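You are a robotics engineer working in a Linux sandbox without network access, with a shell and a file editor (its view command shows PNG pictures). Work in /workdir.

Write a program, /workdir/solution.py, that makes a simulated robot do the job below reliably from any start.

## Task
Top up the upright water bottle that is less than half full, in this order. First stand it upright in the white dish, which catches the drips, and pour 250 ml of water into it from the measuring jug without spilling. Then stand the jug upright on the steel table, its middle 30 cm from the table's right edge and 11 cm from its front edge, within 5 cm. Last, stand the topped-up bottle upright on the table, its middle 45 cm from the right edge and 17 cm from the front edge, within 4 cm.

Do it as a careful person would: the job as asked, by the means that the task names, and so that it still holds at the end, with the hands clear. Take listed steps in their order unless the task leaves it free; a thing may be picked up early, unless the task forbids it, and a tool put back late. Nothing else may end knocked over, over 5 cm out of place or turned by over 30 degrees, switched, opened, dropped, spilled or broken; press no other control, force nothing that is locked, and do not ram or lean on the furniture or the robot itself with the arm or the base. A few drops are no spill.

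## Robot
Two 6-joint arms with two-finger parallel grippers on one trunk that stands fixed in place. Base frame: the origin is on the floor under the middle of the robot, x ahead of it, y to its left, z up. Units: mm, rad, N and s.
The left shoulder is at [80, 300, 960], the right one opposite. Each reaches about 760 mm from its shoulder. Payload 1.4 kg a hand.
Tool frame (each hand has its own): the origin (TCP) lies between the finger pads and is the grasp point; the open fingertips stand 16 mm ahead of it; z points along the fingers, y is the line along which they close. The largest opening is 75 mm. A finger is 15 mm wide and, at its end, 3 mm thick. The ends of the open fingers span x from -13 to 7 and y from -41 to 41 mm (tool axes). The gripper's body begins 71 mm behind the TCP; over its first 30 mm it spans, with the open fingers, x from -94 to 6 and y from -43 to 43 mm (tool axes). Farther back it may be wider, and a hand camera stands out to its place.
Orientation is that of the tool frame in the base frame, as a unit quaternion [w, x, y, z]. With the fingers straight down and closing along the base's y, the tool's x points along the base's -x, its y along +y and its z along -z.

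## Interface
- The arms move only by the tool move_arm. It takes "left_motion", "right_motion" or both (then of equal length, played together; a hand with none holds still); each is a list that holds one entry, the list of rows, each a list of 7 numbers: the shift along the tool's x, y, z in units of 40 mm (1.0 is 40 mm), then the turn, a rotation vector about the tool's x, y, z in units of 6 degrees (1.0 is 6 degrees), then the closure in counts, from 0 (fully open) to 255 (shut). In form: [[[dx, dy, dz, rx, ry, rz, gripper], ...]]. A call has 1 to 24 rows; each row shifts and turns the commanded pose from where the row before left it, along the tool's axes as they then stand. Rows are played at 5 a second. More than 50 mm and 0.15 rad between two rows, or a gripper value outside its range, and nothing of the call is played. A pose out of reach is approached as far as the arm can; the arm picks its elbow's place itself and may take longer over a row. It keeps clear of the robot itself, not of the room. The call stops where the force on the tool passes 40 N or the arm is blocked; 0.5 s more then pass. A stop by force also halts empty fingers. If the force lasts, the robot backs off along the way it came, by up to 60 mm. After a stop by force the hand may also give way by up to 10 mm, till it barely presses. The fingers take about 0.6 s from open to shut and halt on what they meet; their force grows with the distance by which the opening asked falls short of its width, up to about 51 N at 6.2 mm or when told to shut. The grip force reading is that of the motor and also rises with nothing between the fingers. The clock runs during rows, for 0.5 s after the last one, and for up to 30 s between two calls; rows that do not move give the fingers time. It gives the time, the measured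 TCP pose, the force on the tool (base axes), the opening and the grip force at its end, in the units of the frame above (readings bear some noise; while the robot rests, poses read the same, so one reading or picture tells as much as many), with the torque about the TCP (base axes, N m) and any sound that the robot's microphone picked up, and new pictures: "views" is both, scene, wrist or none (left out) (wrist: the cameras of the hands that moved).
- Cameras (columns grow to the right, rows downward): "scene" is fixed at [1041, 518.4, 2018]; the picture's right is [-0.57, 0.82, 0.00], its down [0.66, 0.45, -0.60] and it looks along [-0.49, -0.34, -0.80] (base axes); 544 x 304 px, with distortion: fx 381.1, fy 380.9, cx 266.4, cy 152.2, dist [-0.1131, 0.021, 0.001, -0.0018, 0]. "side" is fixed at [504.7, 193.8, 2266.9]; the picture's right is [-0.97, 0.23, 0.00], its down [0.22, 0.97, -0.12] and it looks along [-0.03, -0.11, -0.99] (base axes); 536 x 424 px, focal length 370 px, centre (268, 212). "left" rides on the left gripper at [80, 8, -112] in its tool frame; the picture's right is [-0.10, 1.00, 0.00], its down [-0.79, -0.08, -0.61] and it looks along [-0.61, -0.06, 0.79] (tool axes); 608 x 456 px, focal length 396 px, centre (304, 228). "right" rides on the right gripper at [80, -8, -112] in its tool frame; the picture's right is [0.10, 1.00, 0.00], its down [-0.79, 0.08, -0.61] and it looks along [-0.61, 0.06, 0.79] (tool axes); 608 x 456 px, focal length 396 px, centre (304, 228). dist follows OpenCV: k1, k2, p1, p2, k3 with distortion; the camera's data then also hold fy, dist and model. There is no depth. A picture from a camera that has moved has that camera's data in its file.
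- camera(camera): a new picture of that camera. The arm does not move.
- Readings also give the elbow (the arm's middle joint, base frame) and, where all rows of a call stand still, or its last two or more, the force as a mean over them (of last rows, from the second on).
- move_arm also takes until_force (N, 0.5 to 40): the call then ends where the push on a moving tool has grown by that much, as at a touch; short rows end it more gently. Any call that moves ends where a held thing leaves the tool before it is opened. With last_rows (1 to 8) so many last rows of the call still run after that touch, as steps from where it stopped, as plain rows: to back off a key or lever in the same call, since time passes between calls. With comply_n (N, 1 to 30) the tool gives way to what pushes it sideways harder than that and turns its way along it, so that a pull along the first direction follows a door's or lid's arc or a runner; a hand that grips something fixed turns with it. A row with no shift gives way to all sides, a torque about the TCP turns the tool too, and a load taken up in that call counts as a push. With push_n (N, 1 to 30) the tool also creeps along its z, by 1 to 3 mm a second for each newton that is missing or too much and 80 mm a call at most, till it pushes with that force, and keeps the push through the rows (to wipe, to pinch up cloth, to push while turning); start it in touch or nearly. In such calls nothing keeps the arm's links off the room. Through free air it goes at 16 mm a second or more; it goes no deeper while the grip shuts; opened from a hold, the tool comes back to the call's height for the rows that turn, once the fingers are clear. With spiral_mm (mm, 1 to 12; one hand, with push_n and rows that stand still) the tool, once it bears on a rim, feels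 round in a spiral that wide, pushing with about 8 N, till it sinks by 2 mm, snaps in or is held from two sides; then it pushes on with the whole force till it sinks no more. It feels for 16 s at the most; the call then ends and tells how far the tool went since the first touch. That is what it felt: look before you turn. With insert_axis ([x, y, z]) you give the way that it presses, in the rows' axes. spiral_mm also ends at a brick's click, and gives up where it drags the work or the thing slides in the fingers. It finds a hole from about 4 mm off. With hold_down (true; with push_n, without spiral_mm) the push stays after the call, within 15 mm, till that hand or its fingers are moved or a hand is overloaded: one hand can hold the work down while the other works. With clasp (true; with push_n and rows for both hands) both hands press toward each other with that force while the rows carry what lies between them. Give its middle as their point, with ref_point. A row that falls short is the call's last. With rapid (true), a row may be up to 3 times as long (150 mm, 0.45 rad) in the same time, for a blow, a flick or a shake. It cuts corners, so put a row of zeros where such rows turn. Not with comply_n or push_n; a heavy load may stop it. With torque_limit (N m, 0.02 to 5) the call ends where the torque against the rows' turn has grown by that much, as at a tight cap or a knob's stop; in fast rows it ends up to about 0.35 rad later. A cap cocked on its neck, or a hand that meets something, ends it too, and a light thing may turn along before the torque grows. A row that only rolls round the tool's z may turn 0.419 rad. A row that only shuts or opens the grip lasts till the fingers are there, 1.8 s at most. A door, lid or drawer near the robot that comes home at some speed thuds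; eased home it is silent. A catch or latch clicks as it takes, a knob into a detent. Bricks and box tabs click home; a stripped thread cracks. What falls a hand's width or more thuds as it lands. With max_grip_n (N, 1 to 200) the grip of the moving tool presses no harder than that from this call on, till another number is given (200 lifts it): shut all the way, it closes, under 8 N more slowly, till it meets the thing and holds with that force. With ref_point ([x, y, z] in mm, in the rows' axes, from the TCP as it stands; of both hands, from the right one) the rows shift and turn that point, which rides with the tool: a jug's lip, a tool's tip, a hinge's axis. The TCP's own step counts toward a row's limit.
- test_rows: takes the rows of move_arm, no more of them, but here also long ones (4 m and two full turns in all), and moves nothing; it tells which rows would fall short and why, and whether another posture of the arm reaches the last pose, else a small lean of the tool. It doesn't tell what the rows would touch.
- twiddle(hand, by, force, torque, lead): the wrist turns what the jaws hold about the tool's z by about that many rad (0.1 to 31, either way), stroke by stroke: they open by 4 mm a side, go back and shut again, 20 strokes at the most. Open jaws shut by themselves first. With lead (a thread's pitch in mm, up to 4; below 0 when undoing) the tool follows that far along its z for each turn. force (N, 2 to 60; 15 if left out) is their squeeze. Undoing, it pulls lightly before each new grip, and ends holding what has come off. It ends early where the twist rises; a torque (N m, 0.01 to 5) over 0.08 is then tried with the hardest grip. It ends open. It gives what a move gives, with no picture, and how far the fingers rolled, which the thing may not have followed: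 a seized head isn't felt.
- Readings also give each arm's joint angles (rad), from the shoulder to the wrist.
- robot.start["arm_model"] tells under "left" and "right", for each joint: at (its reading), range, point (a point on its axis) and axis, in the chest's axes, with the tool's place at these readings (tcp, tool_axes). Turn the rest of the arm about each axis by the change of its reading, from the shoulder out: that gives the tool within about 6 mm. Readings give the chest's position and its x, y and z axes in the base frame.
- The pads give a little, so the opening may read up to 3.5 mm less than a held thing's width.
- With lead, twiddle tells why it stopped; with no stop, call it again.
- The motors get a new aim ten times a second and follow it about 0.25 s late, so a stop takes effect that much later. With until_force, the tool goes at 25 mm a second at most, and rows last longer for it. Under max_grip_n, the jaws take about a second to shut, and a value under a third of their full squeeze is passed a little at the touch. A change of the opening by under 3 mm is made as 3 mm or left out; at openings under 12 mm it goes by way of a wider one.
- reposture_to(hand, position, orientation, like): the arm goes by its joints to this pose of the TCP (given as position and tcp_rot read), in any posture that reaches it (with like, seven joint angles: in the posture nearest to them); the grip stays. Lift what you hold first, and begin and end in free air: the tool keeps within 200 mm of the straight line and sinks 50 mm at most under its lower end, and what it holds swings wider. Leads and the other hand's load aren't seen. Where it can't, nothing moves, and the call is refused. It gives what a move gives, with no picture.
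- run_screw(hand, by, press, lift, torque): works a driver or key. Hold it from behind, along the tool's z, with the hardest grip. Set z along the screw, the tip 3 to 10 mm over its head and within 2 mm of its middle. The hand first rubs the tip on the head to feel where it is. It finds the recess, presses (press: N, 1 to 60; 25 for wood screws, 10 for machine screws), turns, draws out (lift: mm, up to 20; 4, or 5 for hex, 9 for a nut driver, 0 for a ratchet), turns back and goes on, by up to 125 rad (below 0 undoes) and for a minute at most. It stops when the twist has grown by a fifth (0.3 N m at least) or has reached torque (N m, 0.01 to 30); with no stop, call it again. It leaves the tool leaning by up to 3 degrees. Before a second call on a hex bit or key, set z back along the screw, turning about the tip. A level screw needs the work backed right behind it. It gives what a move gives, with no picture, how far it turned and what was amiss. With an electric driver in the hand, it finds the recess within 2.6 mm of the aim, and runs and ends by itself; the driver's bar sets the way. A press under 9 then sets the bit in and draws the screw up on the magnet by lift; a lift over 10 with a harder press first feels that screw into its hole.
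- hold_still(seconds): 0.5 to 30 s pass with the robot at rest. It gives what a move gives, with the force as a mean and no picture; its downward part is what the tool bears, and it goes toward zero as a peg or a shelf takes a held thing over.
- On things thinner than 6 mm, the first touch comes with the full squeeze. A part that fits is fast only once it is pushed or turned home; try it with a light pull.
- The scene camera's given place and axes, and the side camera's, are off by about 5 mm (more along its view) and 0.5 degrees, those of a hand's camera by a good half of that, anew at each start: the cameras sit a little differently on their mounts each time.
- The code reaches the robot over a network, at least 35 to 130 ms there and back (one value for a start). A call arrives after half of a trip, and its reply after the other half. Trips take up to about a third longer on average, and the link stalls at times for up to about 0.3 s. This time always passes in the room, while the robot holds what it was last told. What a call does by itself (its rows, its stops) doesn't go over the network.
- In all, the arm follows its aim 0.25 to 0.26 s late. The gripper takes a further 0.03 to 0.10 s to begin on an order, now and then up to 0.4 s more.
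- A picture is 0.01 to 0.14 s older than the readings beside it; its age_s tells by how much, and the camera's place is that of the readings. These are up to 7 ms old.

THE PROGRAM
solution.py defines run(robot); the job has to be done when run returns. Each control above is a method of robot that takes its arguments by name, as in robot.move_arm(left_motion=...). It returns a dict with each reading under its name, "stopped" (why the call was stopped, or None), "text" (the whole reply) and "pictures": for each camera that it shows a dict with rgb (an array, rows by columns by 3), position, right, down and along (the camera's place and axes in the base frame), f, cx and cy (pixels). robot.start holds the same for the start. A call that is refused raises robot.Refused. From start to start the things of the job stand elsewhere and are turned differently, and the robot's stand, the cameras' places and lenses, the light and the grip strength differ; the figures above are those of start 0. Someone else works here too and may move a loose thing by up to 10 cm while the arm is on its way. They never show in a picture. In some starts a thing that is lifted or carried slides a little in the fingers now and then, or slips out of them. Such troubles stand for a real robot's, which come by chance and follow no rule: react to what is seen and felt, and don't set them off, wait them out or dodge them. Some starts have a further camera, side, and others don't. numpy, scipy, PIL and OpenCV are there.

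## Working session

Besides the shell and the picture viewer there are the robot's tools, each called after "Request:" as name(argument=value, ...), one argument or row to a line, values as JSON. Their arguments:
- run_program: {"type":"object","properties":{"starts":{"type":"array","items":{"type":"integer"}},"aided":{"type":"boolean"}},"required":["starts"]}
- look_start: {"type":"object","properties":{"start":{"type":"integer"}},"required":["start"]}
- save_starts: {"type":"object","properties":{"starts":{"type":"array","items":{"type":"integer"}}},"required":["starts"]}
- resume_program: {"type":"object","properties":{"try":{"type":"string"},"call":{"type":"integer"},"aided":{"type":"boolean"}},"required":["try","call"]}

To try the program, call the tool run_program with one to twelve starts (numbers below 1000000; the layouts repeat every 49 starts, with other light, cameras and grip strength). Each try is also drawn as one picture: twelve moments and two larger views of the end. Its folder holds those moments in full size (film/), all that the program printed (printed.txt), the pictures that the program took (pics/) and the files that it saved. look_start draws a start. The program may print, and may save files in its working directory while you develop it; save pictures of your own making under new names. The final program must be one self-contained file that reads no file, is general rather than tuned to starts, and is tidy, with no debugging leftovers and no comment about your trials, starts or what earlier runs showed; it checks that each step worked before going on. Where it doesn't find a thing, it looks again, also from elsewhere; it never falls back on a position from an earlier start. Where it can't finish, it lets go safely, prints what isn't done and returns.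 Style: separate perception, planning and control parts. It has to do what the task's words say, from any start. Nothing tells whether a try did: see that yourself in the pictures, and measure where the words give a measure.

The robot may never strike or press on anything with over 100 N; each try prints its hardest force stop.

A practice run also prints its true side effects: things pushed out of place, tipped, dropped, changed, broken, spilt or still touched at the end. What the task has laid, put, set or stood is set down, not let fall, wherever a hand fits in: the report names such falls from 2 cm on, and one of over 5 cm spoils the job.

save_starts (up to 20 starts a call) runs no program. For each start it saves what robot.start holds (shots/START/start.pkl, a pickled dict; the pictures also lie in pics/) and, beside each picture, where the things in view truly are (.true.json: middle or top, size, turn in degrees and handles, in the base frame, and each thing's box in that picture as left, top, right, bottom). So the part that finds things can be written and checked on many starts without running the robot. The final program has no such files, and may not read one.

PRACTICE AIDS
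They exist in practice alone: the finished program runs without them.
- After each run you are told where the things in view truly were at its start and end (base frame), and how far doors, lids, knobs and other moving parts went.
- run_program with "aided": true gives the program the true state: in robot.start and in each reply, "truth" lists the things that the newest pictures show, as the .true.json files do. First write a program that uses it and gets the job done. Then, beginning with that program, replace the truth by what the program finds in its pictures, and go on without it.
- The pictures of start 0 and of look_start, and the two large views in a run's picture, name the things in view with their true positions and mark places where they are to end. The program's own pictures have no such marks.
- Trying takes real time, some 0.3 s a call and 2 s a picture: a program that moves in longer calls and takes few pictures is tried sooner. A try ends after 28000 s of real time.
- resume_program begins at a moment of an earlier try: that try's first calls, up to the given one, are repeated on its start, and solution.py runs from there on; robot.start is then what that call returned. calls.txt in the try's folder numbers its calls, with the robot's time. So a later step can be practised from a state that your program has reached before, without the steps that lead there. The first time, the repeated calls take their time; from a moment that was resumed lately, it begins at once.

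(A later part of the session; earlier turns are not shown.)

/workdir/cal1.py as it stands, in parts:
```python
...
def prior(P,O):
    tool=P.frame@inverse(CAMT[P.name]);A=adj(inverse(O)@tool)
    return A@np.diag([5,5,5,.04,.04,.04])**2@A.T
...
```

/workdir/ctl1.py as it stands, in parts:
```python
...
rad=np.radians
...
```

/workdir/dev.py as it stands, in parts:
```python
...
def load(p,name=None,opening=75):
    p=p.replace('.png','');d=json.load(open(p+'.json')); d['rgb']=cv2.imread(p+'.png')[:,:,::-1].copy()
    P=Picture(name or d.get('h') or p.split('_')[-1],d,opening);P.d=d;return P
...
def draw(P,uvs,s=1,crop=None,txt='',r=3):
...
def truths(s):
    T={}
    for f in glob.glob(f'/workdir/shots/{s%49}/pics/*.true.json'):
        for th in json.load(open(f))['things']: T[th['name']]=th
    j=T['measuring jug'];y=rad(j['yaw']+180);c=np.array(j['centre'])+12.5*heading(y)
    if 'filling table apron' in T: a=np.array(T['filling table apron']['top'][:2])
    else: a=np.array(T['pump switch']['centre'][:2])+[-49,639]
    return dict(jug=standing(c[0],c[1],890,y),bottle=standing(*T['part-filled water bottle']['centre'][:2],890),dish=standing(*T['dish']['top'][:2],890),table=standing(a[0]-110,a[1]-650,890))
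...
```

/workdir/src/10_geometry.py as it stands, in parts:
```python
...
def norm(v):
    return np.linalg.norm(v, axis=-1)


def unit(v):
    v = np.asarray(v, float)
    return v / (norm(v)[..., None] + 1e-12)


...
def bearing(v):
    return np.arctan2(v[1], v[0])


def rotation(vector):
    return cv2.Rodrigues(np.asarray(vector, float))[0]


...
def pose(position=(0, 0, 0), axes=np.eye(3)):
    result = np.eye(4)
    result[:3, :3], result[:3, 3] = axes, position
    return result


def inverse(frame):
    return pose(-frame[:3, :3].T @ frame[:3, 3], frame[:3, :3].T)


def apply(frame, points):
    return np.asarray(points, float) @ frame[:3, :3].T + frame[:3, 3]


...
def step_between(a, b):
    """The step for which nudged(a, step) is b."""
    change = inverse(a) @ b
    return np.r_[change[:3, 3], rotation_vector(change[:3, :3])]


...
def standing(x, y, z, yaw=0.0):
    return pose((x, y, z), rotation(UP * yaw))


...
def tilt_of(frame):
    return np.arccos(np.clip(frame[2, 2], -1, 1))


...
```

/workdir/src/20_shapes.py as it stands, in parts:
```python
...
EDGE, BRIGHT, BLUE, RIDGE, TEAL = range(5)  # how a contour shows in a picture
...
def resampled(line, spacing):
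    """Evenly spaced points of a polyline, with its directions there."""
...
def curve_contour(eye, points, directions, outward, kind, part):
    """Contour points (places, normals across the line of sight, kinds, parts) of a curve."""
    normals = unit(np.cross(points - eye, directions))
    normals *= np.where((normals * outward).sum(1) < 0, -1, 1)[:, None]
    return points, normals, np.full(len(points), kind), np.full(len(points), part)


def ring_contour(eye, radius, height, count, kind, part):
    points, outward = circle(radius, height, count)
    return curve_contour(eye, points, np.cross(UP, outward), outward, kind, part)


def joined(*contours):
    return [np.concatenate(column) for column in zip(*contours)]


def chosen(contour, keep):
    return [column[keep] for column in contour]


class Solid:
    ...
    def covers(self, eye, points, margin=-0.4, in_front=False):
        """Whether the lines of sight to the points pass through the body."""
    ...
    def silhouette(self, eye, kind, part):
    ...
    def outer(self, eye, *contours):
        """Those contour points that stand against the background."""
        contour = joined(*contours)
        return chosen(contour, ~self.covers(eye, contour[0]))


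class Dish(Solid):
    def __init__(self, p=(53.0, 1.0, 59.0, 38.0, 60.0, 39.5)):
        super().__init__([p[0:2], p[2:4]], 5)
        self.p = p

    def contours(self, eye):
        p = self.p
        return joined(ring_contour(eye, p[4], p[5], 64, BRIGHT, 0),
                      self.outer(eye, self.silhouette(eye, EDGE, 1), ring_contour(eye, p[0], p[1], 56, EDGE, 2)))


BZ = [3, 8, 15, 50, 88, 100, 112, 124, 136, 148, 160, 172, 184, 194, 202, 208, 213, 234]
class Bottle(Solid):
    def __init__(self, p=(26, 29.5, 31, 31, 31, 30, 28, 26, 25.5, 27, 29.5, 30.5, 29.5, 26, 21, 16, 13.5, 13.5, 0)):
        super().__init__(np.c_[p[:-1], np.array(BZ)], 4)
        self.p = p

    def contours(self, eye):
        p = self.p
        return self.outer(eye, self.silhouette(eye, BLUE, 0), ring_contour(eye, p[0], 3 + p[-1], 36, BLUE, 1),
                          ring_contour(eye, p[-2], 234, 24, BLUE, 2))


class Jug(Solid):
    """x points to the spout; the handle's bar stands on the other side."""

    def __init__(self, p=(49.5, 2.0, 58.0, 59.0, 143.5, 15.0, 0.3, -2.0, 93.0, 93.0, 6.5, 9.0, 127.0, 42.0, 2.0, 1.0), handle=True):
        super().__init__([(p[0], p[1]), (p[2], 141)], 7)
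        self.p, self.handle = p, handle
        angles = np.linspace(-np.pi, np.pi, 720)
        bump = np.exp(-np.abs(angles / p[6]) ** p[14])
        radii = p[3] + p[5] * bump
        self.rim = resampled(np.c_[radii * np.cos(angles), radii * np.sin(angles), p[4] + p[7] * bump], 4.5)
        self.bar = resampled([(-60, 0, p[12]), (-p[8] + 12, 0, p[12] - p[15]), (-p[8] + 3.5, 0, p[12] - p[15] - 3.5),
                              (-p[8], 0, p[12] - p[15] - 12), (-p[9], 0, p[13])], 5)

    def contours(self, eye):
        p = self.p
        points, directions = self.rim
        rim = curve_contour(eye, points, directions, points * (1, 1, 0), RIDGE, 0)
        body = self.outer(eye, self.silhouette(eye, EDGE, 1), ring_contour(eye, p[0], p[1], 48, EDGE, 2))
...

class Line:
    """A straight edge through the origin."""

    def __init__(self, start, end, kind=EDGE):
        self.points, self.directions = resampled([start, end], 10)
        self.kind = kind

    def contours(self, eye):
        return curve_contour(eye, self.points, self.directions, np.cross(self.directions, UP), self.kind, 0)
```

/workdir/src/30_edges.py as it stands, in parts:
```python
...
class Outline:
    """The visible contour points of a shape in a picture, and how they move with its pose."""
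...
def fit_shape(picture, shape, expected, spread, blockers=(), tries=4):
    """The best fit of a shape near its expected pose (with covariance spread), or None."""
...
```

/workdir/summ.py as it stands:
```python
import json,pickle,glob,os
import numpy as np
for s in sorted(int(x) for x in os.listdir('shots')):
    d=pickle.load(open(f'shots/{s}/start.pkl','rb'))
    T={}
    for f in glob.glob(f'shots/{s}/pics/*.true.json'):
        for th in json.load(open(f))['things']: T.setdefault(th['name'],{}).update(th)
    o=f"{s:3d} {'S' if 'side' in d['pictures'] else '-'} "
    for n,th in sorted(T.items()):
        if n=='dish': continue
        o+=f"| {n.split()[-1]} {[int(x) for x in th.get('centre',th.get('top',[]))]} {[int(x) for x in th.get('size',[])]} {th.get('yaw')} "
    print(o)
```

```bash
cd /workdir; cat cal1.py cal2.py cal5.py cal6.py; python3 summ.py | head -60; python3 -c "
import pickle
s=pickle.load(open('shots/0/start.pkl','rb'));print(s.keys());print(s['arm_model']);print(s['text'])"
```

```text
from dev import *
class Scene:
    "all things as one rigid shape"
    def __init__(s,T,shapes): s.T=T;s.shapes=shapes
    def contours(s,eye):
        out=[]
        for k,(n,sh) in enumerate(s.shapes.items()):
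            F=s.T[n];p,m,kd,pt=sh.contours(apply(inverse(F),eye));c=[apply(F,p),m@F[:3,:3].T,kd,pt+10*k]
            for n2,s2 in s.shapes.items():
                if n2!=n and n2!='table':
                    b=inverse(s.T[n2]);c=chosen(c,~s2.covers(apply(b,eye),apply(b,c[0]),4,True))
            out.append(c)
        return joined(*out)
CAMT={'left':pose([80,8,-112],nearest_rotation(np.array([[-.1,1,0],[-.79,-.08,-.61],[-.61,-.06,.79]]).T)),'right':pose([80,-8,-112],nearest_rotation(np.array([[.1,1,0],[-.79,.08,-.61],[-.61,.06,.79]]).T))}
def shapes(): return dict(dish=Dish(),bottle=Bottle(),jug=Jug(),table=Line((0,0,0),(0,1200,0)))
def alldata():
    for s in (0,5,10,34):
        for n in range(26): yield s,f'runs/008_start{s}/c{n:02d}'
    for n in ['008_right','009_right','011_right','012_right','014_right','015_left','016_left','018_left','019_left']: yield 3,'runs/004_start3/pics/'+n
def prior(P,O):
    tool=P.frame@inverse(CAMT[P.name]);A=adj(inverse(O)@tool)
    return A@np.diag([5,5,5,.04,.04,.04])**2@A.T
if __name__=='__main__':
    res={};ims=[]
    for s,f in alldata():
        P=load(f);T=truths(s);O=T['dish'];sc=Scene({k:inverse(O)@v for k,v in T.items()},shapes())
        t=time.time();F=fit_shape(P,sc,inverse(P.frame)@O,prior(P,O),tries=8)
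        if F is None: continue
        res[f]=(s,O@inverse(F.frame),F.score)
        if len(ims)<12 and len(res)%6==1: ims.append(draw(P,[Outline(P,sc,F.frame).pixels],txt=f'{f[-12:]} {F.score:.2f} {F.surprise:.1f}'))
    print(np.array([r[2] for r in res.values()]),time.time()-t)
    pickle.dump(res,open('cal1.pkl','wb'));mont(ims,3,'v/a.png')
from cal1 import *
from scipy.spatial import cKDTree
res=pickle.load(open('cal1.pkl','rb'))
par=pickle.load(open('par.pkl','rb')) if os.path.exists('par.pkl') else np.r_[Dish().p,Bottle().p,Jug().p,0,0]
nd,nb=len(Dish().p),len(Bottle().p)
def build(p):
    j=p[nd+nb:-2]
    return dict(dish=Dish(p[:nd]),bottle=Bottle(p[nd:nd+nb]),jug=Jug(j),table=Line((p[-1],0,0),(p[-1],1200,0)))
def scene(s,p):
    T=truths(s);O=T['dish'];T['jug']=nudged(T['jug'],np.r_[p[-2],0,0,0,0,0]);return O,Scene({k:inverse(O)@v for k,v in T.items()},build(p))
eps=np.full(len(par),.2);eps[nd+nb+6]=.01;eps[nd+nb+14]=.05
owner=np.r_[[0]*nd,[1]*nb,[2]*(len(par)-nd-nb-1),3]
if __name__=='__main__':
  pics={f:load(f) for f in res}
  for it in range(int(sys.argv[1])):
    H=np.diag(1/(eps*12)**2);g=np.zeros(len(par));rs=[]
    for f,(s,C,sc0) in res.items():
        P=pics[f];O,sc=scene(s,par);E=inverse(P.frame)@O
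        F=refine_fit(P,sc,E,prior(P,O),step_between(E,inverse(C)@O),reaches=(3,2,2));res[f]=(s,O@inverse(F.frame),F.score)
        if F.score<.2: continue
        o=Outline(P,sc,F.frame);off,ev=o.matches(P,float(sys.argv[2]));w=ev**2/(1+(off/1.5)**2)**2;rs.append(np.average(np.abs(off),weights=ev**2))
        A=np.einsum('nkc,nc->nk',o.flow,o.normals);Bm=np.zeros((len(off),len(par)));eye=inverse(F.frame)[:3,3]
        ms=sc.contours(eye);m=ms[1][cKDTree(np.c_[ms[0],ms[3]]).query(np.c_[o.points,o.parts])[1]];scale=P.focal[0]/apply(F.frame,o.points)[:,2]*1.03
        for k in range(len(par)):
            sel=o.parts//10==owner[k]
            if not sel.any(): continue
            p=par.copy();p[k]+=eps[k];_,s2=SC.setdefault((it,s,k),None) or SC.__setitem__((it,s,k),scene(s,p)) or SC[it,s,k] if 'SC' in globals() else (globals().__setitem__('SC',{}) or scene(s,p))
            n=list(s2.shapes)[owner[k]];T=s2.T[n];c=s2.shapes[n].contours(apply(inverse(T),eye));X=apply(T,c[0])
            d,i=cKDTree(np.c_[X,c[3]*100]).query(np.c_[o.points[sel],o.parts[sel]%10*100])
            v=((X[i]-o.points[sel])*m[sel]).sum(1);Bm[sel,k]=np.where((d<2.5)&(np.abs(v)<.5),v,0)*scale[sel]/eps[k]
        Haa=A.T@(A*w[:,None])+np.linalg.inv(prior(P,O))*.3;Hab=A.T@(Bm*w[:,None]);S=np.linalg.solve(Haa,np.c_[Hab,A.T@(w*off)])
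        H+=Bm.T@(Bm*w[:,None])-Hab.T@S[:,:-1];g+=Bm.T@(w*off)-Hab.T@S[:,-1]
    par=par+1.3*np.linalg.solve(H,g);print(it,np.mean(rs),np.mean([r[2] for r in res.values()]),len(rs),flush=True)
    pickle.dump(par,open('par.pkl','wb'));pickle.dump(res,open('cal1.pkl','wb'))
  print(par[:nd],'\n',par[nd:nd+nb],'\n',par[nd+nb:])
from cal2 import *
import kin
from scipy.optimize import least_squares
def info(f):
    s,C,_=res[f];P=load(f);O,sc=scene(s,par);F=refine_fit(P,sc,inverse(C)@O,prior(P,O)*9,np.zeros(6),reaches=(2,1.5))
    C=O@inverse(F.frame);A=adj(inverse(O)@C);return shifted(C,[0,0,-1.7]),A.T@F.information@A,P
D={}
for f,(s,C,sc) in res.items():
    if s==3 or sc<.28: continue
    C,I,P=info(f);D.setdefault((s,P.name),[]).append((C,I,P.frame,np.array(P.d['q']),np.array(P.d['qc']),np.array(P.d['qprev']),np.array(P.d['T'])))
pickle.dump(D,open('cal5.pkl','wb'))
for k,v in list(D.items())[:3]:
    print(k)
    for C,I,C0,q,qc,qp,T in v:
        M=inverse(T)@C0;e=step_between(T,C@inverse(M));sd=np.sqrt(np.diag(np.linalg.inv(I)))
        print(e[:3].round(1),np.degrees(e[3:]).round(1),'sd',sd[:3].max().round(1),np.degrees(sd[3:].max()).round(2),q,np.degrees(qc-q).round(1))
print(M,CAMT[k[1]])
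from dev import *
import kin
from scipy.optimize import least_squares
D=pickle.load(open('cal5.pkl','rb'))
KK={h:kin.Kin(pickle.load(open('shots/0/start.pkl','rb'))['arm_model'][h]) for h in HANDS}
def grav(k,q):
    T,P,A=k.fk(q,True);cs=[((P[1]+P[2])/2,1.2,2),((P[2]+P[3])/2,1.0,3),((P[3]+P[4])/2,.45,4),(P[5],.4,5),(apply(T,[-30,0,-100]),.75,6)]
    tau=np.zeros(6)
    for c,m,n in cs: tau[:n]+=-np.cross(A,c-P)[:n,2]*m*9.81/1000
    return tau
def model(feats,sig,verbose=False):
    out=[];R=[]
    for (s,h),v in D.items():
        k=KK[h];rows=[];ys=[];Ws=[]
        for C,I,C0,q,qc,qp,T in v:
            e=step_between(C0,C);F,P,A=k.fk(q,True);Jc=np.r_[(np.cross(A,C0[:3,3]-P)@C0[:3,:3]).T,(A@C0[:3,:3]).T]
            tau=grav(k,q);f={'off':np.ones(6),'tau':tau,'sgn':np.tanh(tau/.1)*[0,1,1,1,1,1],'fr':np.sign(qc-q),'q':q-[.3,0,1.7,.7,1.57,0],'sin':np.sin(q),'cos':np.cos(q)}
            B=adj(inverse(C0)@pose(P[0]))
            rows.append(np.hstack([Jc*f[n] if n in f else (np.eye(6) if n=='mount' else B) for n in feats]));ys.append(e);Ws.append(np.linalg.inv(np.linalg.inv(I)+np.diag([.7,.7,.7,.001,.001,.001])**2))
        S=np.concatenate([sig[n] for n in feats]);H=np.diag(1/S**2)+sum(a.T@w@a for a,w in zip(rows,Ws));x=np.linalg.solve(H,sum(a.T@w@y for a,w,y in zip(rows,Ws,ys)))
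        for a,w,y in zip(rows,Ws,ys):
            x1=np.linalg.solve(H-a.T@w@a,H@x-a.T@w@y);r=y-a@x1;R.append(np.r_[r[:3],np.degrees(r[3:]),r@w@r])
        if verbose: print(s,h,*[f"{n} {(np.degrees(x[6*i:6*i+6]) if n not in('mount','base') else np.r_[x[6*i:6*i+3],np.degrees(x[6*i+3:6*i+6])]).round(1)}" for i,n in enumerate(feats)])
    R=np.array(R);print(feats,'LOO rms',np.sqrt((R[:,:6]**2).mean(0)),'chi2 med',np.median(R[:,6]).round(1))
o=np.ones(6)
sig={'off':o*.03,'tau':np.array([.001,.002,.003,.015,.015,.015]),'sgn':o*.01,'fr':o*.005,'q':o*.015,'mount':np.array([3,3,3,.006,.006,.006]),'base':np.array([2,2,2,.005,.005,.005]),'sin':o*.01,'cos':o*.01}
for fs in (['off','mount'],['off','mount','tau'],['off','mount','sgn'],['off','mount','fr'],['off','mount','q'],['off','mount','base'],['off','mount','tau','sgn'],['off','mount','tau','q'],['off','mount','tau','sgn','q']): model(fs,sig)
model(['off','mount','tau'],sig,True);model(['off','mount','tau','sgn'],sig,True)
print()
sig['base']=np.array([5,5,5,.008,.008,.008]);sig['off']=o*.06
for fs in (['off','mount','base'],['off','mount','base','fr'],['off','mount','base','tau'],['off','mount','base','q'],['off','mount','base','tau','fr']): model(fs,sig)
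model(['off','mount','base','tau','fr'],sig,True)
model(['off','mount','base'],sig,True)
  0 S | apron [535, 120, 890] [1100, 200] -90.0 | jug [563, -279, 962] [173, 120, 145] 113.0 | bottle [591, 125, 1007] [65, 62, 234] 85.0 | dish [535, 1, 910] [122, 119, 41] -100.0 
  1 S | apron [635, 170, 890] [1100, 200] -90.0 | jug [742, -191, 962] [173, 120, 145] -58.0 | bottle [651, 177, 1007] [65, 62, 234] -153.0 | switch [684, -469, 1179] [] None | bowl [714, -577, 756] [100, 100, 265] -90.0 | dish [595, 60, 910] [122, 119, 41] -90.0 
  2 S | apron [635, 120, 890] [1100, 200] -90.0 | jug [744, -165, 962] [173, 120, 145] 91.0 | bottle [627, 134, 1007] [65, 62, 234] 60.0 | dish [590, 6, 910] [122, 119, 41] -96.0 
  3 S | apron [635, 120, 890] [1100, 200] -90.0 | jug [626, -191, 962] [173, 120, 145] 77.0 | bottle [663, 129, 1007] [65, 62, 234] 106.0 | dish [615, 2, 910] [122, 119, 41] -12.0 
  4 S | apron [585, 70, 890] [1100, 200] -90.0 | jug [697, -314, 962] [173, 120, 145] -56.0 | bottle [583, 86, 1007] [65, 62, 234] -54.0 | dish [527, -60, 910] [122, 119, 41] -99.0 
  5 S | apron [535, 120, 890] [1100, 200] -90.0 | jug [560, -245, 962] [173, 120, 145] 50.0 | bottle [595, 133, 1007] [65, 62, 234] 118.0 | dish [586, -54, 910] [122, 119, 41] 179.0 
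  6 S | apron [635, 170, 890] [1100, 200] -90.0 | jug [679, -208, 962] [173, 120, 145] 122.0 | bottle [706, 164, 1007] [65, 62, 234] -64.0 | switch [684, -469, 1179] [] None | bowl [714, -577, 756] [100, 100, 265] -90.0 | dish [685, 37, 910] [122, 119, 41] -2.0 
  7 S | apron [585, 170, 890] [1100, 200] -90.0 | jug [569, -140, 962] [173, 120, 145] -115.0 | bottle [599, 185, 1007] [65, 62, 234] -118.0 | switch [634, -469, 1179] [] None | bowl [664, -577, 756] [100, 100, 265] -90.0 | dish [565, 55, 910] [122, 119, 41] 80.0 
  8 S | jug [668, -172, 962] [173, 120, 145] 109.0 | bottle [582, 133, 1007] [65, 62, 234] -69.0 | switch [634, -519, 1179] [] None | bowl [664, -627, 756] [100, 100, 265] -90.0 | dish [545, 10, 910] [122, 119, 41] -90.0 
  9 S | apron [585, 120, 890] [1100, 200] -90.0 | jug [684, -231, 962] [173, 120, 145] 157.0 | bottle [691, 140, 1007] [65, 62, 234] -180.0 | switch [634, -519, 1179] [] None | bowl [664, -627, 756] [100, 100, 265] -90.0 | dish [545, 10, 910] [122, 119, 41] -90.0 
 10 S | apron [535, 120, 890] [1100, 200] -90.0 | jug [507, -207, 962] [173, 120, 145] -52.0 | bottle [554, 124, 1007] [65, 62, 234] -1.0 | dish [479, 2, 910] [122, 119, 41] 99.0 
 11 S | apron [585, 70, 890] [1100, 200] -90.0 | jug [648, -323, 962] [173, 120, 145] -7.0 | bottle [643, 74, 1007] [65, 62, 234] -8.0 | dish [556, -51, 910] [122, 119, 41] -105.0 
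 12 S | jug [493, -302, 962] [173, 120, 145] -65.0 | bottle [565, 139, 1007] [65, 62, 234] 143.0 | switch [584, -519, 1179] [] None | bowl [614, -627, 756] [100, 100, 265] -90.0 | dish [566, -15, 910] [122, 119, 41] -54.0 
 13 S | apron [585, 70, 890] [1100, 200] -90.0 | jug [656, -255, 962] [173, 120, 145] 86.0 | bottle [602, 85, 1007] [65, 62, 234] -111.0 | dish [592, -68, 910] [122, 119, 41] -119.0 
 14 S | jug [636, -260, 962] [173, 120, 145] -56.0 | bottle [584, 134, 1007] [65, 62, 234] 167.0 | switch [634, -519, 1179] [] None | bowl [664, -627, 756] [100, 100, 265] -90.0 | dish [559, -16, 910] [122, 119, 41] -151.0 
 15 S | apron [635, 120, 890] [1100, 200] -90.0 | jug [678, -235, 962] [173, 120, 145] -18.0 | bottle [681, 138, 1007] [65, 62, 234] 5.0 | dish [575, 7, 910] [122, 119, 41] -3.0 
 16 S | apron [585, 120, 890] [1100, 200] -90.0 | jug [631, -180, 962] [173, 120, 145] -27.0 | bottle [600, 138, 1007] [65, 62, 234] -110.0 | switch [634, -519, 1179] [] None | bowl [664, -627, 756] [100, 100, 265] -90.0 | dish [619, 7, 910] [122, 119, 41] 99.0 
 17 S | apron [635, 120, 890] [1100, 200] -90.0 | jug [618, -200, 962] [173, 120, 145] -66.0 | bottle [700, 131, 1007] [65, 62, 234] -96.0 | dish [629, -14, 910] [122, 119, 41] -174.0 
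 18 S | apron [585, 120, 890] [1100, 200] -90.0 | jug [583, -204, 962] [173, 120, 145] 171.0 | bottle [647, 129, 1007] [65, 62, 234] -149.0 | switch [634, -519, 1179] [] None | bowl [664, -627, 756] [100, 100, 265] -90.0 | dish [552, -2, 910] [122, 119, 41] 82.0 
 19 S | apron [635, 70, 890] [1100, 200] -90.0 | jug [620, -307, 962] [173, 120, 145] 111.0 | bottle [620, 79, 1007] [65, 62, 234] 90.0 | dish [670, -49, 910] [122, 119, 41] 100.0 
 20 S | apron [635, 70, 890] [1100, 200] -90.0 | jug [586, -291, 962] [173, 120, 145] 74.0 | bottle [717, 55, 1007] [65, 62, 234] -116.0 | dish [581, -51, 910] [122, 119, 41] -78.0 
 21 S | apron [535, 70, 890] [1100, 200] -90.0 | jug [527, -339, 962] [173, 120, 145] -64.0 | bottle [541, 88, 1007] [65, 62, 234] 112.0 | dish [553, -40, 910] [122, 119, 41] -86.0 
 22 S | apron [585, 120, 890] [1100, 200] -90.0 | jug [615, -282, 962] [173, 120, 145] -9.0 | bottle [648, 124, 1007] [65, 62, 234] 73.0 | dish [526, 1, 910] [122, 119, 41] -79.0 
 23 S | apron [585, 170, 890] [1100, 200] -90.0 | jug [567, -149, 962] [173, 120, 145] -81.0 | bottle [677, 189, 1007] [65, 62, 234] -60.0 | switch [634, -469, 1179] [] None | bowl [664, -577, 756] [100, 100, 265] -90.0 | dish [534, 140, 910] [122, 119, 41] -56.0 
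 24 S | apron [585, 70, 890] [1100, 200] -90.0 | jug [655, -238, 962] [173, 120, 145] -157.0 | bottle [659, 72, 1007] [65, 62, 234] 106.0 | dish [545, -40, 910] [122, 119, 41] -90.0 
 25 S | apron [585, 120, 890] [1100, 200] -90.0 | jug [583, -262, 962] [173, 120, 145] 56.0 | bottle [671, 130, 1007] [65, 62, 234] 21.0 | dish [531, 107, 910] [122, 119, 41] 14.0 
 26 S | jug [676, -171, 962] [173, 120, 145] 96.0 | bottle [589, 159, 1007] [65, 62, 234] -23.0 | switch [634, -469, 1179] [] None | bowl [664, -577, 756] [100, 100, 265] -90.0 | dish [548, 10, 910] [122, 119, 41] 101.0 
 27 S | apron [585, 120, 890] [1100, 200] -90.0 | jug [655, -164, 962] [173, 120, 145] -88.0 | bottle [629, 128, 1007] [65, 62, 234] -63.0 | switch [634, -519, 1179] [] None | bowl [664, -627, 756] [100, 100, 265] -90.0 | dish [621, 7, 910] [122, 119, 41] -4.0 
 28 S | apron [635, 70, 890] [1100, 200] -90.0 | jug [596, -278, 962] [173, 120, 145] 120.0 | bottle [664, 81, 1007] [65, 62, 234] -47.0 | dish [672, -63, 910] [122, 119, 41] 159.0 
 29 S | apron [585, 170, 890] [1100, 200] -90.0 | jug [597, -154, 962] [173, 120, 145] -108.0 | bottle [669, 160, 1007] [65, 62, 234] 119.0 | bowl [664, -577, 756] [100, 100, 265] -90.0 | dish [545, 60, 910] [122, 119, 41] -90.0 
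 30 S | apron [585, 120, 890] [1100, 200] -90.0 | jug [674, -219, 962] [173, 120, 145] -72.0 | bottle [648, 126, 1007] [65, 62, 234] -6.0 | bowl [664, -627, 756] [100, 100, 265] -90.0 | dish [545, 10, 910] [122, 119, 41] -90.0 
 31 S | apron [585, 120, 890] [1100, 200] -90.0 | jug [557, -290, 962] [173, 120, 145] -21.0 | bottle [627, 136, 1007] [65, 62, 234] -101.0 | dish [564, 15, 910] [122, 119, 41] 179.0 
 32 S | apron [585, 120, 890] [1100, 200] -90.0 | jug [638, -217, 962] [173, 120, 145] -155.0 | bottle [662, 138, 1007] [65, 62, 234] 159.0 | switch [634, -519, 1179] [] None | bowl [664, -627, 756] [100, 100, 265] -90.0 | dish [588, -28, 910] [122, 119, 41] 96.0 
 33 S | apron [585, 120, 890] [1100, 200] -90.0 | jug [544, -166, 962] [173, 120, 145] -74.0 | bottle [639, 127, 1007] [65, 62, 234] 174.0 | bowl [664, -627, 756] [100, 100, 265] -90.0 | dish [545, 10, 910] [122, 119, 41] -90.0 
 34 S | apron [535, 120, 890] [1100, 200] -90.0 | jug [528, -221, 962] [173, 120, 145] -43.0 | bottle [628, 125, 1007] [65, 62, 234] 0.0 | dish [537, 12, 910] [122, 119, 41] -98.0 
 35 S | apron [585, 120, 890] [1100, 200] -90.0 | jug [620, -182, 962] [173, 120, 145] -103.0 | bottle [600, 132, 1007] [65, 62, 234] 180.0 | switch [634, -519, 1179] [] None | bowl [664, -627, 756] [100, 100, 265] -90.0 | dish [524, -2, 910] [122, 119, 41] 81.0 
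 36 S | apron [585, 170, 890] [1100, 200] -90.0 | jug [692, -200, 962] [173, 120, 145] -95.0 | bottle [567, 187, 1007] [65, 62, 234] -57.0 | switch [634, -469, 1179] [] None | bowl [664, -577, 756] [100, 100, 265] -90.0 | dish [630, 38, 910] [122, 119, 41] 91.0 
 37 S | apron [535, 120, 890] [1100, 200] -90.0 | jug [548, -183, 962] [173, 120, 145] -133.0 | bottle [628, 119, 1007] [65, 62, 234] 40.0 | dish [495, 10, 910] [122, 119, 41] -90.0 
 38 S | apron [535, 70, 890] [1100, 200] -90.0 | jug [500, -349, 962] [173, 120, 145] -63.0 | bottle [588, 89, 1007] [65, 62, 234] -20.0 | dish [588, -73, 910] [122, 119, 41] 155.0 
dict_keys(['stopped', 'text', 'clock', 'left_position', 'left_tcp_rot', 'left_force', 'left_ft_torque', 'left_gripper_width', 'left_finger_force', 'left_joint angles', 'left_elbow', 'right_position', 'right_tcp_rot', 'right_force', 'right_ft_torque', 'right_gripper_width', 'right_finger_force', 'right_joint angles', 'right_elbow', 'chest position', 'chest axes', 'pictures', 'arm_model'])
{'left': {'at': [-0.00279, 0.13631, 0.0, 2.06158, 0.9355, 1.5783, -0.00436], 'range': [[-2.58309, 3.01942], [-1.53589, 2.05949], [0.0, 0.0], [0.03491, 3.05433], [-1.53589, 1.53589], [0.03491, 3.10669], [-2.05949, 2.05949]], 'point': [[60.0, 300.0, -40.9], [80.0, 300.0, 0.0], [80.0, 300.0, 0.0], [115.9, 300.1, 261.6], [349.5, 300.8, 166.4], [389.6, 300.9, 92.7], [350.4, 301.1, 57.1]], 'axis': [[0.0, 0.0, -1.0], [-0.0027, 1.0, 0.0], [0.0, 0.0, 0.0], [-0.0027, 1.0, 0.0], [-0.0027, 1.0, 0.0], [1.0, 0.0027, 0.0082], [-0.0082, -0.0075, 0.9999]], 'slides': [False, False, False, False, False, False, False], 'tcp': [307.4, 302.1, -74.3], 'tool_axes': [[-1.0, 0.0016, -0.0081], [0.0016, 1.0, 0.0075], [0.0082, 0.0075, -0.9999]]}, 'right': {'at': [-0.00489, 0.13893, 0.0, 2.06455, 0.93183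, 1.57743, -0.00559], 'range': [[-2.58309, 3.01942], [-1.53589, 2.05949], [0.0, 0.0], [0.03491, 3.05433], [-1.53589, 1.53589], [0.03491, 3.10669], [-2.05949, 2.05949]], 'point': [[60.0, -300.0, -40.9], [80.0, -300.1, 0.0], [80.0, -300.1, 0.0], [116.6, -300.3, 261.5], [349.6, -301.4, 165.0], [389.6, -301.6, 91.2], [350.3, -301.7, 55.7]], 'axis': [[0.0, 0.0, 1.0], [0.0049, 1.0, 0.0], [0.0, 0.0, 0.0], [0.0049, 1.0, 0.0], [0.0049, 1.0, 0.0], [-1.0, 0.0049, -0.0063], [0.0062, -0.0067, -1.0]], 'slides': [False, False, False, False, False, False, False], 'tcp': [307.1, -302.6, -75.6], 'tool_axes': [[-1.0, -0.0007, -0.0062], [-0.0006, 1.0, -0.0067], [0.0062, -0.0067, -1.0]]}}
clock: 0.0
left_position: [307.3, 302.1, 885.6]
left_tcp_rot: [0.004, 0.001, 1.0, 0.003]
left_force: [-0.2, -0.2, 0.1]
left_ft_torque: [0.0, -0.04, -0.01]
left_gripper_width: 75.1
left_finger_force: 0.0
left_joint angles: [-0.003, 0.136, 0.0, 2.061, 0.935, 1.578, -0.005]
left_elbow: [115.9, 299.8, 1222.0]
right_position: [307.1, -302.5, 884.4]
right_tcp_rot: [0.003, 0.0, 1.0, -0.003]
right_force: [0.0, 0.0, 0.3]
right_ft_torque: [0.02, -0.01, 0.01]
right_gripper_width: 75.1
right_finger_force: 0.0
right_joint angles: [-0.005, 0.14, 0.0, 2.065, 0.932, 1.578, -0.005]
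right_elbow: [117.2, -300.0, 1220.9]
chest position: [0.1, 0.1, 959.8]
chest axes: [[1.0, 0.0, 0.0], [0.0, 1.0, 0.0], [0.0, 0.0, 1.0]]
```

View /workdir/start0/pics/000_scene.png

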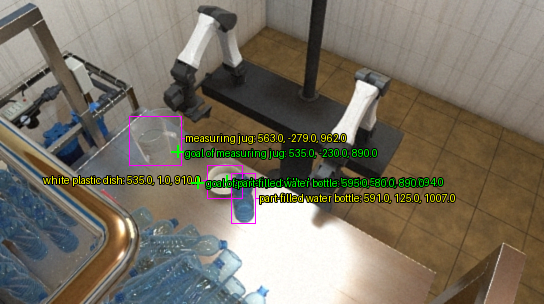

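View /workdir/start0/pics/000_side.png

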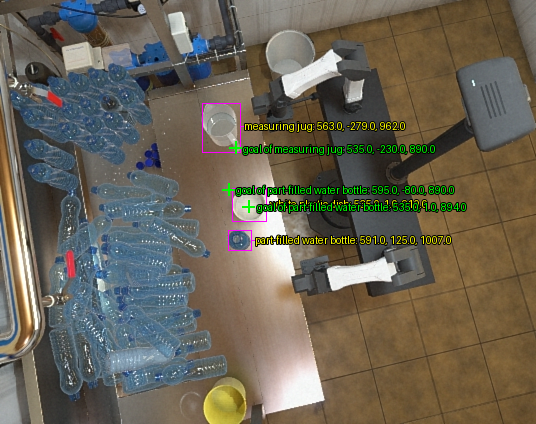

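View /workdir/runs/006_start14/pics/033_left.png

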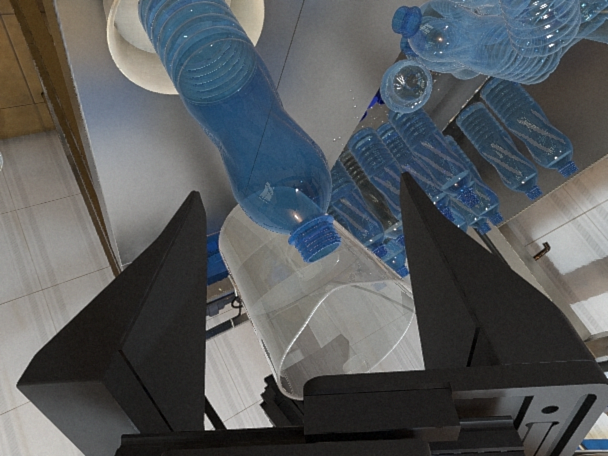

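```bash
cd /workdir; ls runs; cat runs/006_start14/printed.txt; cat runs/006_start14/calls.txt | cut -c1-150; python3 -c "
import json
L=json.load(open('runs/006_start14/log.json'))
t=L[-1]['truth']
for x in (t['things'] if isinstance(t,dict) else t): print(x)
"
```

```text
003_start3
004_start3
005_start14
006_start14
007_start0
007_start10
007_start34
007_start5
008_start0
008_start10
008_start34
008_start5
lift l 13.9 goal [ 584.  134. 1169.] err [-0.4 -0.   4.9] [-0.4 -1.3  0. ] q [0.31 0.23 1.35 0.23 1.57 0.  ] bias [ 0.1  0.3 -0.3 -0.6  0.2  0.1] F [-3.6  1.3 -5.2] w 24.1
{'centre': [586.0, 135.0, 1062.0], 'yaw': 164.0, 'tilt': 2, 'foot_top_z': [943.0, 1180.0]}
over l 16.1 goal [ 557.  -17. 1169.] err [-0.2  0.6  4.1] [-0.9 -1.  -0.2] q [0.65 0.44 1.07 0.32 1.9  0.09] bias [ 0.1  0.3 -0.3 -0.6  0.2  0.1] F [-6.1  4.8 -7.4] w 24.1
{'centre': [560.0, -18.0, 1059.0], 'yaw': 164.0, 'tilt': 2, 'foot_top_z': [941.0, 1177.0]}
down l 17.8 goal [ 556.  -15. 1121.] err [ 2.9 -3.4  5.1] [-0.7 -1.  -0.1] q [0.65 0.41 1.3  0.12 1.9  0.09] bias [ 0.1  0.3 -0.3 -0.6  0.2  0.1] F [ 6.4 -4.7  2.2] w 24.1
{'centre': [560.0, -18.0, 1011.0], 'yaw': 163.0, 'tilt': 1, 'foot_top_z': [894.0, 1129.0]}
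unload l 19.3 goal [ 556.  -15. 1121.] err [ 3.5 -1.9  3.5] [-0.7 -0.9  0. ] q [0.65 0.41 1.31 0.11 1.9  0.09] bias [ 0.1  0.3 -0.3 -0.6  0.2  0.1] F [-0.6  1.5 -0.4] w 24.1
{'centre': [560.0, -18.0, 1011.0], 'yaw': 163.0, 'tilt': 1, 'foot_top_z': [894.0, 1129.0]}
{'centre': [561.0, -17.0, 1011.0], 'yaw': 163.0, 'tilt': 0, 'foot_top_z': [894.0, 1128.0]}
look l 25.4 goal [ 507.   82. 1133.] err [ 1.1 -2.8  4.1] [-0.4 -0.9  0.1] q [ 0.5   0.56  0.59  1.25  1.53 -0.75] bias [ 0.1  0.3 -0.3 -0.6  0.2  0.1] F [-4.8  2.1 -3.5] w 74.4
grip r 33.1 goal [ 689. -322.  983.] err [-1.   1.2  2.7] [ 1.8  1.1 -0.4] q [-0.21  0.75  1.34 -0.22  0.79 -0.17] bias [ 0.3  0.4 -0.1 -0.   0.2  0.3] F [-3.9  0.1  0.2] w 10.0
{'centre': [639.0, -257.0, 964.0], 'yaw': -52.0, 'tilt': 1, 'handles': [[689.0, -320.0, 973.0]], 'foot_top_z': [889.0, 1038.0]}
lift r 34.8 goal [ 689. -322. 1023.] err [  0.8   2.1 -19.5] [0.7 2.2 0.2] q [-0.21  0.74  1.25 -0.08  0.79 -0.21] bias [ 0.3  0.4 -0.1 -0.   0.2  0.3] F [ 5.5 -0.6 -8.7] w 9.6
{'centre': [638.0, -259.0, 976.0], 'yaw': -50.0, 'tilt': 4, 'handles': [[690.0, -320.0, 987.0]], 'foot_top_z': [898.0, 1055.0]}
fix r 36.9 goal [ 689. -322. 1023.] err [ 0.2  0.  -1.4] [-0.3  0.3 -0.3] q [-0.21  0.72  1.24 -0.08  0.8  -0.22] bias [ 0.1 -1.6 -0.  -0.8  0.1  0.3] F [ 4.2 -1.5 -8. ] w 9.6
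{'centre': [639.0, -261.0, 992.0], 'yaw': -50.0, 'tilt': 5, 'handles': [[691.0, -322.0, 1005.0]], 'foot_top_z': [911.0, 1072.0]}
near r 39.3 goal [ 627. -233. 1103.] err [2.2 1.  5.3] [-0.2 -1.   0.3] q [ 0.07  0.29  1.58 -0.11  1.38 -0.01] bias [ 0.1 -1.6 -0.  -0.8  0.1  0.3] F [12.4 -0.6 -4.1] w 9.6
{'centre': [602.0, -159.0, 1080.0], 'yaw': -69.0, 'tilt': 3, 'handles': [[631.0, -234.0, 1091.0]], 'foot_top_z': [1002.0, 1157.0]}
25 r 42.4 goal [ 613. -179. 1177.] err [-3.2 -2.1 -1.6] [ 0.1  0.3 -0.2] q [ 0.27  0.26  1.37  0.14  1.68 -0.38] bias [ 0.1 -1.6 -0.  -0.8  0.1  0.3] F [ -4.6  -1.7 -12.7] w 9.6
{'centre': [588.0, -124.0, 1118.0], 'yaw': -69.0, 'tilt': 27, 'handles': [[613.0, -188.0, 1161.0]], 'foot_top_z': [1010.0, 1226.0]}
fix r 44.4 goal [ 613. -179. 1177.] err [-2.5 -0.4  5.1] [ 0.2 -0.1  0. ] q [ 0.28  0.27  1.34  0.15  1.68 -0.38] bias [ 0.2 -0.3 -0.7 -1.2 -0.   0.1] F [-4.4 -1.5 -7.7] w 9.6
{'centre': [589.0, -123.0, 1125.0], 'yaw': -69.0, 'tilt': 27, 'handles': [[614.0, -186.0, 1168.0]], 'foot_top_z': [1017.0, 1233.0]} [ 561.  -17. 1011.] 1.8231851287875938
1 1.9 s move_arm
2 3.9 s move_arm
3 5.7 s move_arm
4 7.1 s move_arm
5 8.1 s move_arm
6 12.0 s move_arm
7 13.9 s move_arm
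8 16.1 s move_arm
9 17.8 s move_arm
10 19.3 s move_arm
11 21.1 s move_arm
12 22.6 s move_arm
13 25.4 s move_arm
14 27.7 s move_arm
15 28.9 s move_arm
16 30.3 s move_arm
17 31.3 s move_arm
18 33.1 s move_arm
19 34.8 s move_arm
20 35.9 s move_arm
21 36.9 s move_arm
22 39.3 s move_arm
23 42.4 s move_arm
24 43.4 s move_arm
25 44.4 s move_arm
26 44.5 s camera
{'name': 'part-filled water bottle', 'centre': [561.0, -17.0, 1011.0], 'size': [65.0, 62.0, 234.0], 'yaw': 163.0, 'tilt': 0, 'foot_top_z': [894.0, 1128.0]}
{'name': 'dish', 'top': [559.0, -16.0, 894.0], 'size': [74.0, 74.0], 'yaw': -151.0}
{'name': 'measuring jug', 'centre': [589.0, -123.0, 1125.0], 'size': [173.0, 120.0, 145.0], 'yaw': -69.0, 'tilt': 27, 'foot_top_z': [1017.0, 1233.0], 'handles': [[614.0, -186.0, 1168.0]]}
{'name': 'filling table apron', 'top': [585.0, 120.0, 890.0], 'size': [1100.0, 200.0], 'yaw': -90.0}
{'name': 'white plastic dish', 'centre': [559.0, -16.0, 910.0], 'size': [122.0, 119.0, 41.0], 'yaw': -151.0, 'tilt': 0, 'foot_top_z': [890.0, 931.0]}
{'name': 'pump switch', 'centre': [634.0, -519.0, 1179.0], 'handles': [[627.0, -520.0, 1178.0]], 'moves': 'turns', 'axis': [1.0, 0.0, 0.0], 'pivot': [645.0, -520.0, 1178.0], 'now': -0.0, 'shut_open': [0.0, 90.0]}
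{'name': 'plastic bottle', 'centre': [845.0, 75.0, 963.0], 'size': [65.0, 62.0, 234.0], 'yaw': -107.0, 'tilt': 114, 'foot_top_z': [875.0, 1051.0]}
{'name': 'plastic bottle', 'centre': [926.0, -167.0, 900.0], 'size': [65.0, 62.0, 234.0], 'yaw': -105.0, 'tilt': 115, 'foot_top_z': [811.0, 990.0]}
{'name': 'plastic bottle', 'centre': [906.0, -44.0, 957.0], 'size': [65.0, 62.0, 234.0], 'yaw': 100.0, 'tilt': 109, 'foot_top_z': [878.0, 1037.0]}
{'name': 'plastic bottle', 'centre': [896.0, 11.0, 922.0], 'size': [65.0, 62.0, 234.0], 'yaw': -109.0, 'tilt': 89, 'foot_top_z': [880.0, 964.0]}
{'name': 'plastic bottle', 'centre': [930.0, 215.0, 1032.0], 'size': [65.0, 62.0, 234.0], 'yaw': -97.0, 'tilt': 93, 'foot_top_z': [983.0, 1082.0]}
{'name': 'bottle cap', 'centre': [896.0, -244.0, 847.0], 'size': [32.0, 31.0, 14.0], 'yaw': -90.0, 'tilt': 180, 'foot_top_z': [840.0, 853.0]}
```

```bash
cd /workdir; python3 -c "
import pickle,numpy as np
np.set_printoptions(precision=2,suppress=True,linewidth=170)
p=pickle.load(open('par.pkl','rb'));print(p[:6]);print(p[6:25]);print(p[25:])"; cat cal4.py; cat mont.py; ls runs/006_start14 runs/006_start14/pics
```

```text
[50.75  0.24 53.75 15.41 61.21 41.76]
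[28.26 31.71 31.84 31.86 31.6  31.22 29.63 27.57 25.43 26.5  29.07 31.41 31.28 28.5  22.5  17.6  12.23 12.88  0.37]
[ 50.62   3.4   59.93  58.62 146.44  11.63   0.3    0.28  96.45  92.78   5.62  11.39 131.28  23.5    1.93  -1.3    2.12   0.19]
from cal2 import *
def rect(f,name,fun,us,vs,s,grid=10):
    st,C,_=res[f];P=load(f);T=truths(st)[name]
    if name=='jug': T=nudged(T,np.r_[par[-2],0,0,0,0,0])
    T=shifted(T,[0,0,1.7]);eye=(inverse(T)@C)[:3,3]
    U,V=np.meshgrid(np.arange(us[0],us[1],1/s),np.arange(vs[1],vs[0],-1/s));X=fun(U,V,eye)
    uv=P.pixels(apply(inverse(C)@T,X)).astype(np.float32);im=cv2.remap(P.rgb[:,:,::-1].copy(),uv,None,cv2.INTER_CUBIC)
    for u in range(int(np.ceil(us[0]/grid))*grid,us[1],grid):
        for v in range(int(np.ceil(vs[0]/grid))*grid,vs[1],grid):
            cv2.circle(im,(int((u-us[0])*s),int((vs[1]-v)*s)),1,(0,0,255),-1)
            if u==int(np.ceil(us[0]/grid))*grid: cv2.putText(im,str(v),(0,int((vs[1]-v)*s)+4),0,.35,(0,255,255))
    print(f,eye);return im
plane=lambda U,V,e:np.stack([U,0*U,V],-1)
def facing(U,V,e): h=heading(bearing(e)+np.pi/2);return U[...,None]*h+V[...,None]*UP
def unwrap(U,V,e): r=50+V*9/141;a=U/55;return np.stack([r*np.cos(a),r*np.sin(a),V],-1)
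if __name__=='__main__':
  R='runs/004_start3/pics/'
  a=[rect(R+'012_right','jug',plane,(-110,-30),(20,155),5),rect('runs/008_start0/c05','bottle',facing,(-40,40),(110,245),5),rect(R+'018_left','bottle',facing,(-40,40),(-5,130),5),rect(R+'008_right','jug',unwrap,(20,120),(15,150),5)]
  cv2.imwrite('v/a.png',np.hstack(a))
import sys,cv2,numpy as np
def mont(ims,cols,out,scale=1):
    h=max(i.shape[0] for i in ims); w=max(i.shape[1] for i in ims)
    rows=(len(ims)+cols-1)//cols
    M=np.zeros((rows*h,cols*w,3),np.uint8)
    for k,i in enumerate(ims):
        M[(k//cols)*h:(k//cols)*h+i.shape[0],(k%cols)*w:(k%cols)*w+i.shape[1]]=i
    if scale!=1: M=cv2.resize(M,None,fx=scale,fy=scale,interpolation=cv2.INTER_CUBIC)
    cv2.imwrite(out,M)
if __name__=='__main__':
    mont([cv2.imread(f) for f in sys.argv[4:]],int(sys.argv[2]),sys.argv[1],float(sys.argv[3]))
runs/006_start14:
calls.txt
film
film.png
log.json
pics
printed.txt
solution.py
state.pkl

runs/006_start14/pics:
000_left.json
000_left.png
000_right.json
000_right.png
000_scene.json
000_scene.png
000_side.json
000_side.png
016_left.json
016_left.png
023_right.json
023_right.png
024_right.json
024_right.png
026_right.json
026_right.png
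032_right.json
032_right.png
032_scene.json
032_scene.png
033_left.json
033_left.png
```

```bash
cd /workdir; mkdir -p old; cp src/20_shapes.py old/20_shapes_param.py; python3 - <<'E'
s=open('src/20_shapes.py').read()
i=s.index('class Dish(Solid)');j=s.index('class Line')
new='''class Dish(Solid):
    RIM, FLOOR = 61.2, 4.0

    def __init__(self):
        super().__init__([(50.7, 0), (58.5, 38)], 5)

    def contours(self, eye):
        return joined(ring_contour(eye, self.RIM, 40, 64, BRIGHT, 0),
                      self.outer(eye, self.silhouette(eye, EDGE, 1), ring_contour(eye, 50.7, 0, 28, EDGE, 2)))


class Bottle(Solid):
    def __init__(self):
        super().__init__([(28.3, 1.5), (31.7, 6.5), (31.9, 48), (31.6, 86), (31.2, 98), (29.6, 110),
                          (27.6, 122), (25.4, 134), (26.5, 146), (29.1, 158), (31.4, 170), (31.3, 182),
                          (28.5, 192), (22.5, 200), (17.6, 206), (12.4, 211), (12.9, 234)], 4)

    def contours(self, eye):
        return self.outer(eye, self.silhouette(eye, BLUE, 0), ring_contour(eye, 28.3, 1.7, 36, BLUE, 1),
                          ring_contour(eye, 12.9, 233, 24, BLUE, 2))


class Jug(Solid):
    """x points to the spout; the handle's bar stands on the other side."""
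    LIP = np.array([70.3, 0.0, 145.0])
    MIDDLE = np.array([-14.7, 0.0, 0.0])

    def __init__(self):
        super().__init__([(50.6, 1.7), (59.9, 139.3)], 7)
        angles = np.linspace(-np.pi, np.pi, 720)
        radii = 58.6 + 11.6 * np.exp(-np.abs(angles / 0.3) ** 1.93)
        self.rim = resampled(np.c_[radii * np.cos(angles), radii * np.sin(angles), np.full(720, 144.8)], 4.5)
        self.bar = resampled([(-60, 0, 129.6), (-84.5, 0, 131), (-93, 0, 127.4), (-96.4, 0, 119), (-93, 0, 32)], 5)

    def contours(self, eye):
        points, directions = self.rim
        rim = curve_contour(eye, points, directions, points * (1, 1, 0), RIDGE, 0)
        body = self.outer(eye, self.silhouette(eye, EDGE, 1), ring_contour(eye, 50.6, 1.7, 48, EDGE, 2))
        body = chosen(body, (body[0][:, 2] < 108) | (np.abs(bearing(body[0].T)) > 0.7))
        points, directions = self.bar
        across = unit(np.cross(points - eye, directions))
        axes = np.array([5.6, 11.3, 5.6])
        reach = axes ** 2 * across / norm(axes * across)[:, None]
        kinds, parts = np.full(len(points), EDGE), np.full(len(points), 3)
        bar = joined((points + reach, across, kinds, parts), (points - reach, -across, kinds, parts))
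        return joined(rim, body, chosen(bar, ~self.covers(eye, bar[0], 1, in_front=True)))


DISH, BOTTLE, JUG = Dish(), Bottle(), Jug()


'''
open('src/20_shapes.py','w').write(s[:i]+new+s[j:])
s=open('dev.py').read().replace('12.5*heading','14.7*heading');open('dev.py','w').write(s)
E
cat > t3.py <<'E'
from dev import *
P=load('runs/006_start14/pics/033_left')
B=standing(561,-17,894)
from cal1 import prior
E=inverse(P.frame)@B
F=fit_shape(P,BOTTLE,E,prior(P,B)+np.diag([2,2,1,.005,.005,.01])**2);print(F.score,F.surprise)
C=B@inverse(F.frame);print(step_between(P.frame,C))
M=rotation(UP*rad(111))@rotation([0,rad(26),0]);Jt=pose([589,-123,1125]-M@[-14.7,0,72.5],M)
E=inverse(C)@Jt
G=fit_shape(P,JUG,E,np.diag([5,5,5,.05,.05,.05])**2,[(BOTTLE,F.frame)],tries=8);print(G.score,G.surprise,G.share)
J=C@G.frame;print(J,apply(J,JUG.LIP),apply(J,[-14.7,0,72.5]),np.degrees(tilt_of(J)))
cv2.imwrite('v/a.png',draw(P,[Outline(P,BOTTLE,F.frame).pixels,Outline(P,JUG,G.frame).pixels],2))
E
timeout 100 python3 t3.py
```

```text
0.36381567485894095 1.2278907213368946
[ 0.66  2.44  5.9   0.   -0.01  0.  ]
0.49625769246637097 2.0485383247239204 0.5
[[  -0.33   -0.94   -0.09  594.13]
 [   0.84   -0.34    0.43 -145.9 ]
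 [  -0.44    0.06    0.9  1048.25]
 [   0.      0.      0.      1.  ]] [ 557.15  -24.67 1147.76] [ 592.17 -126.99 1119.74] 26.144842503392603
```

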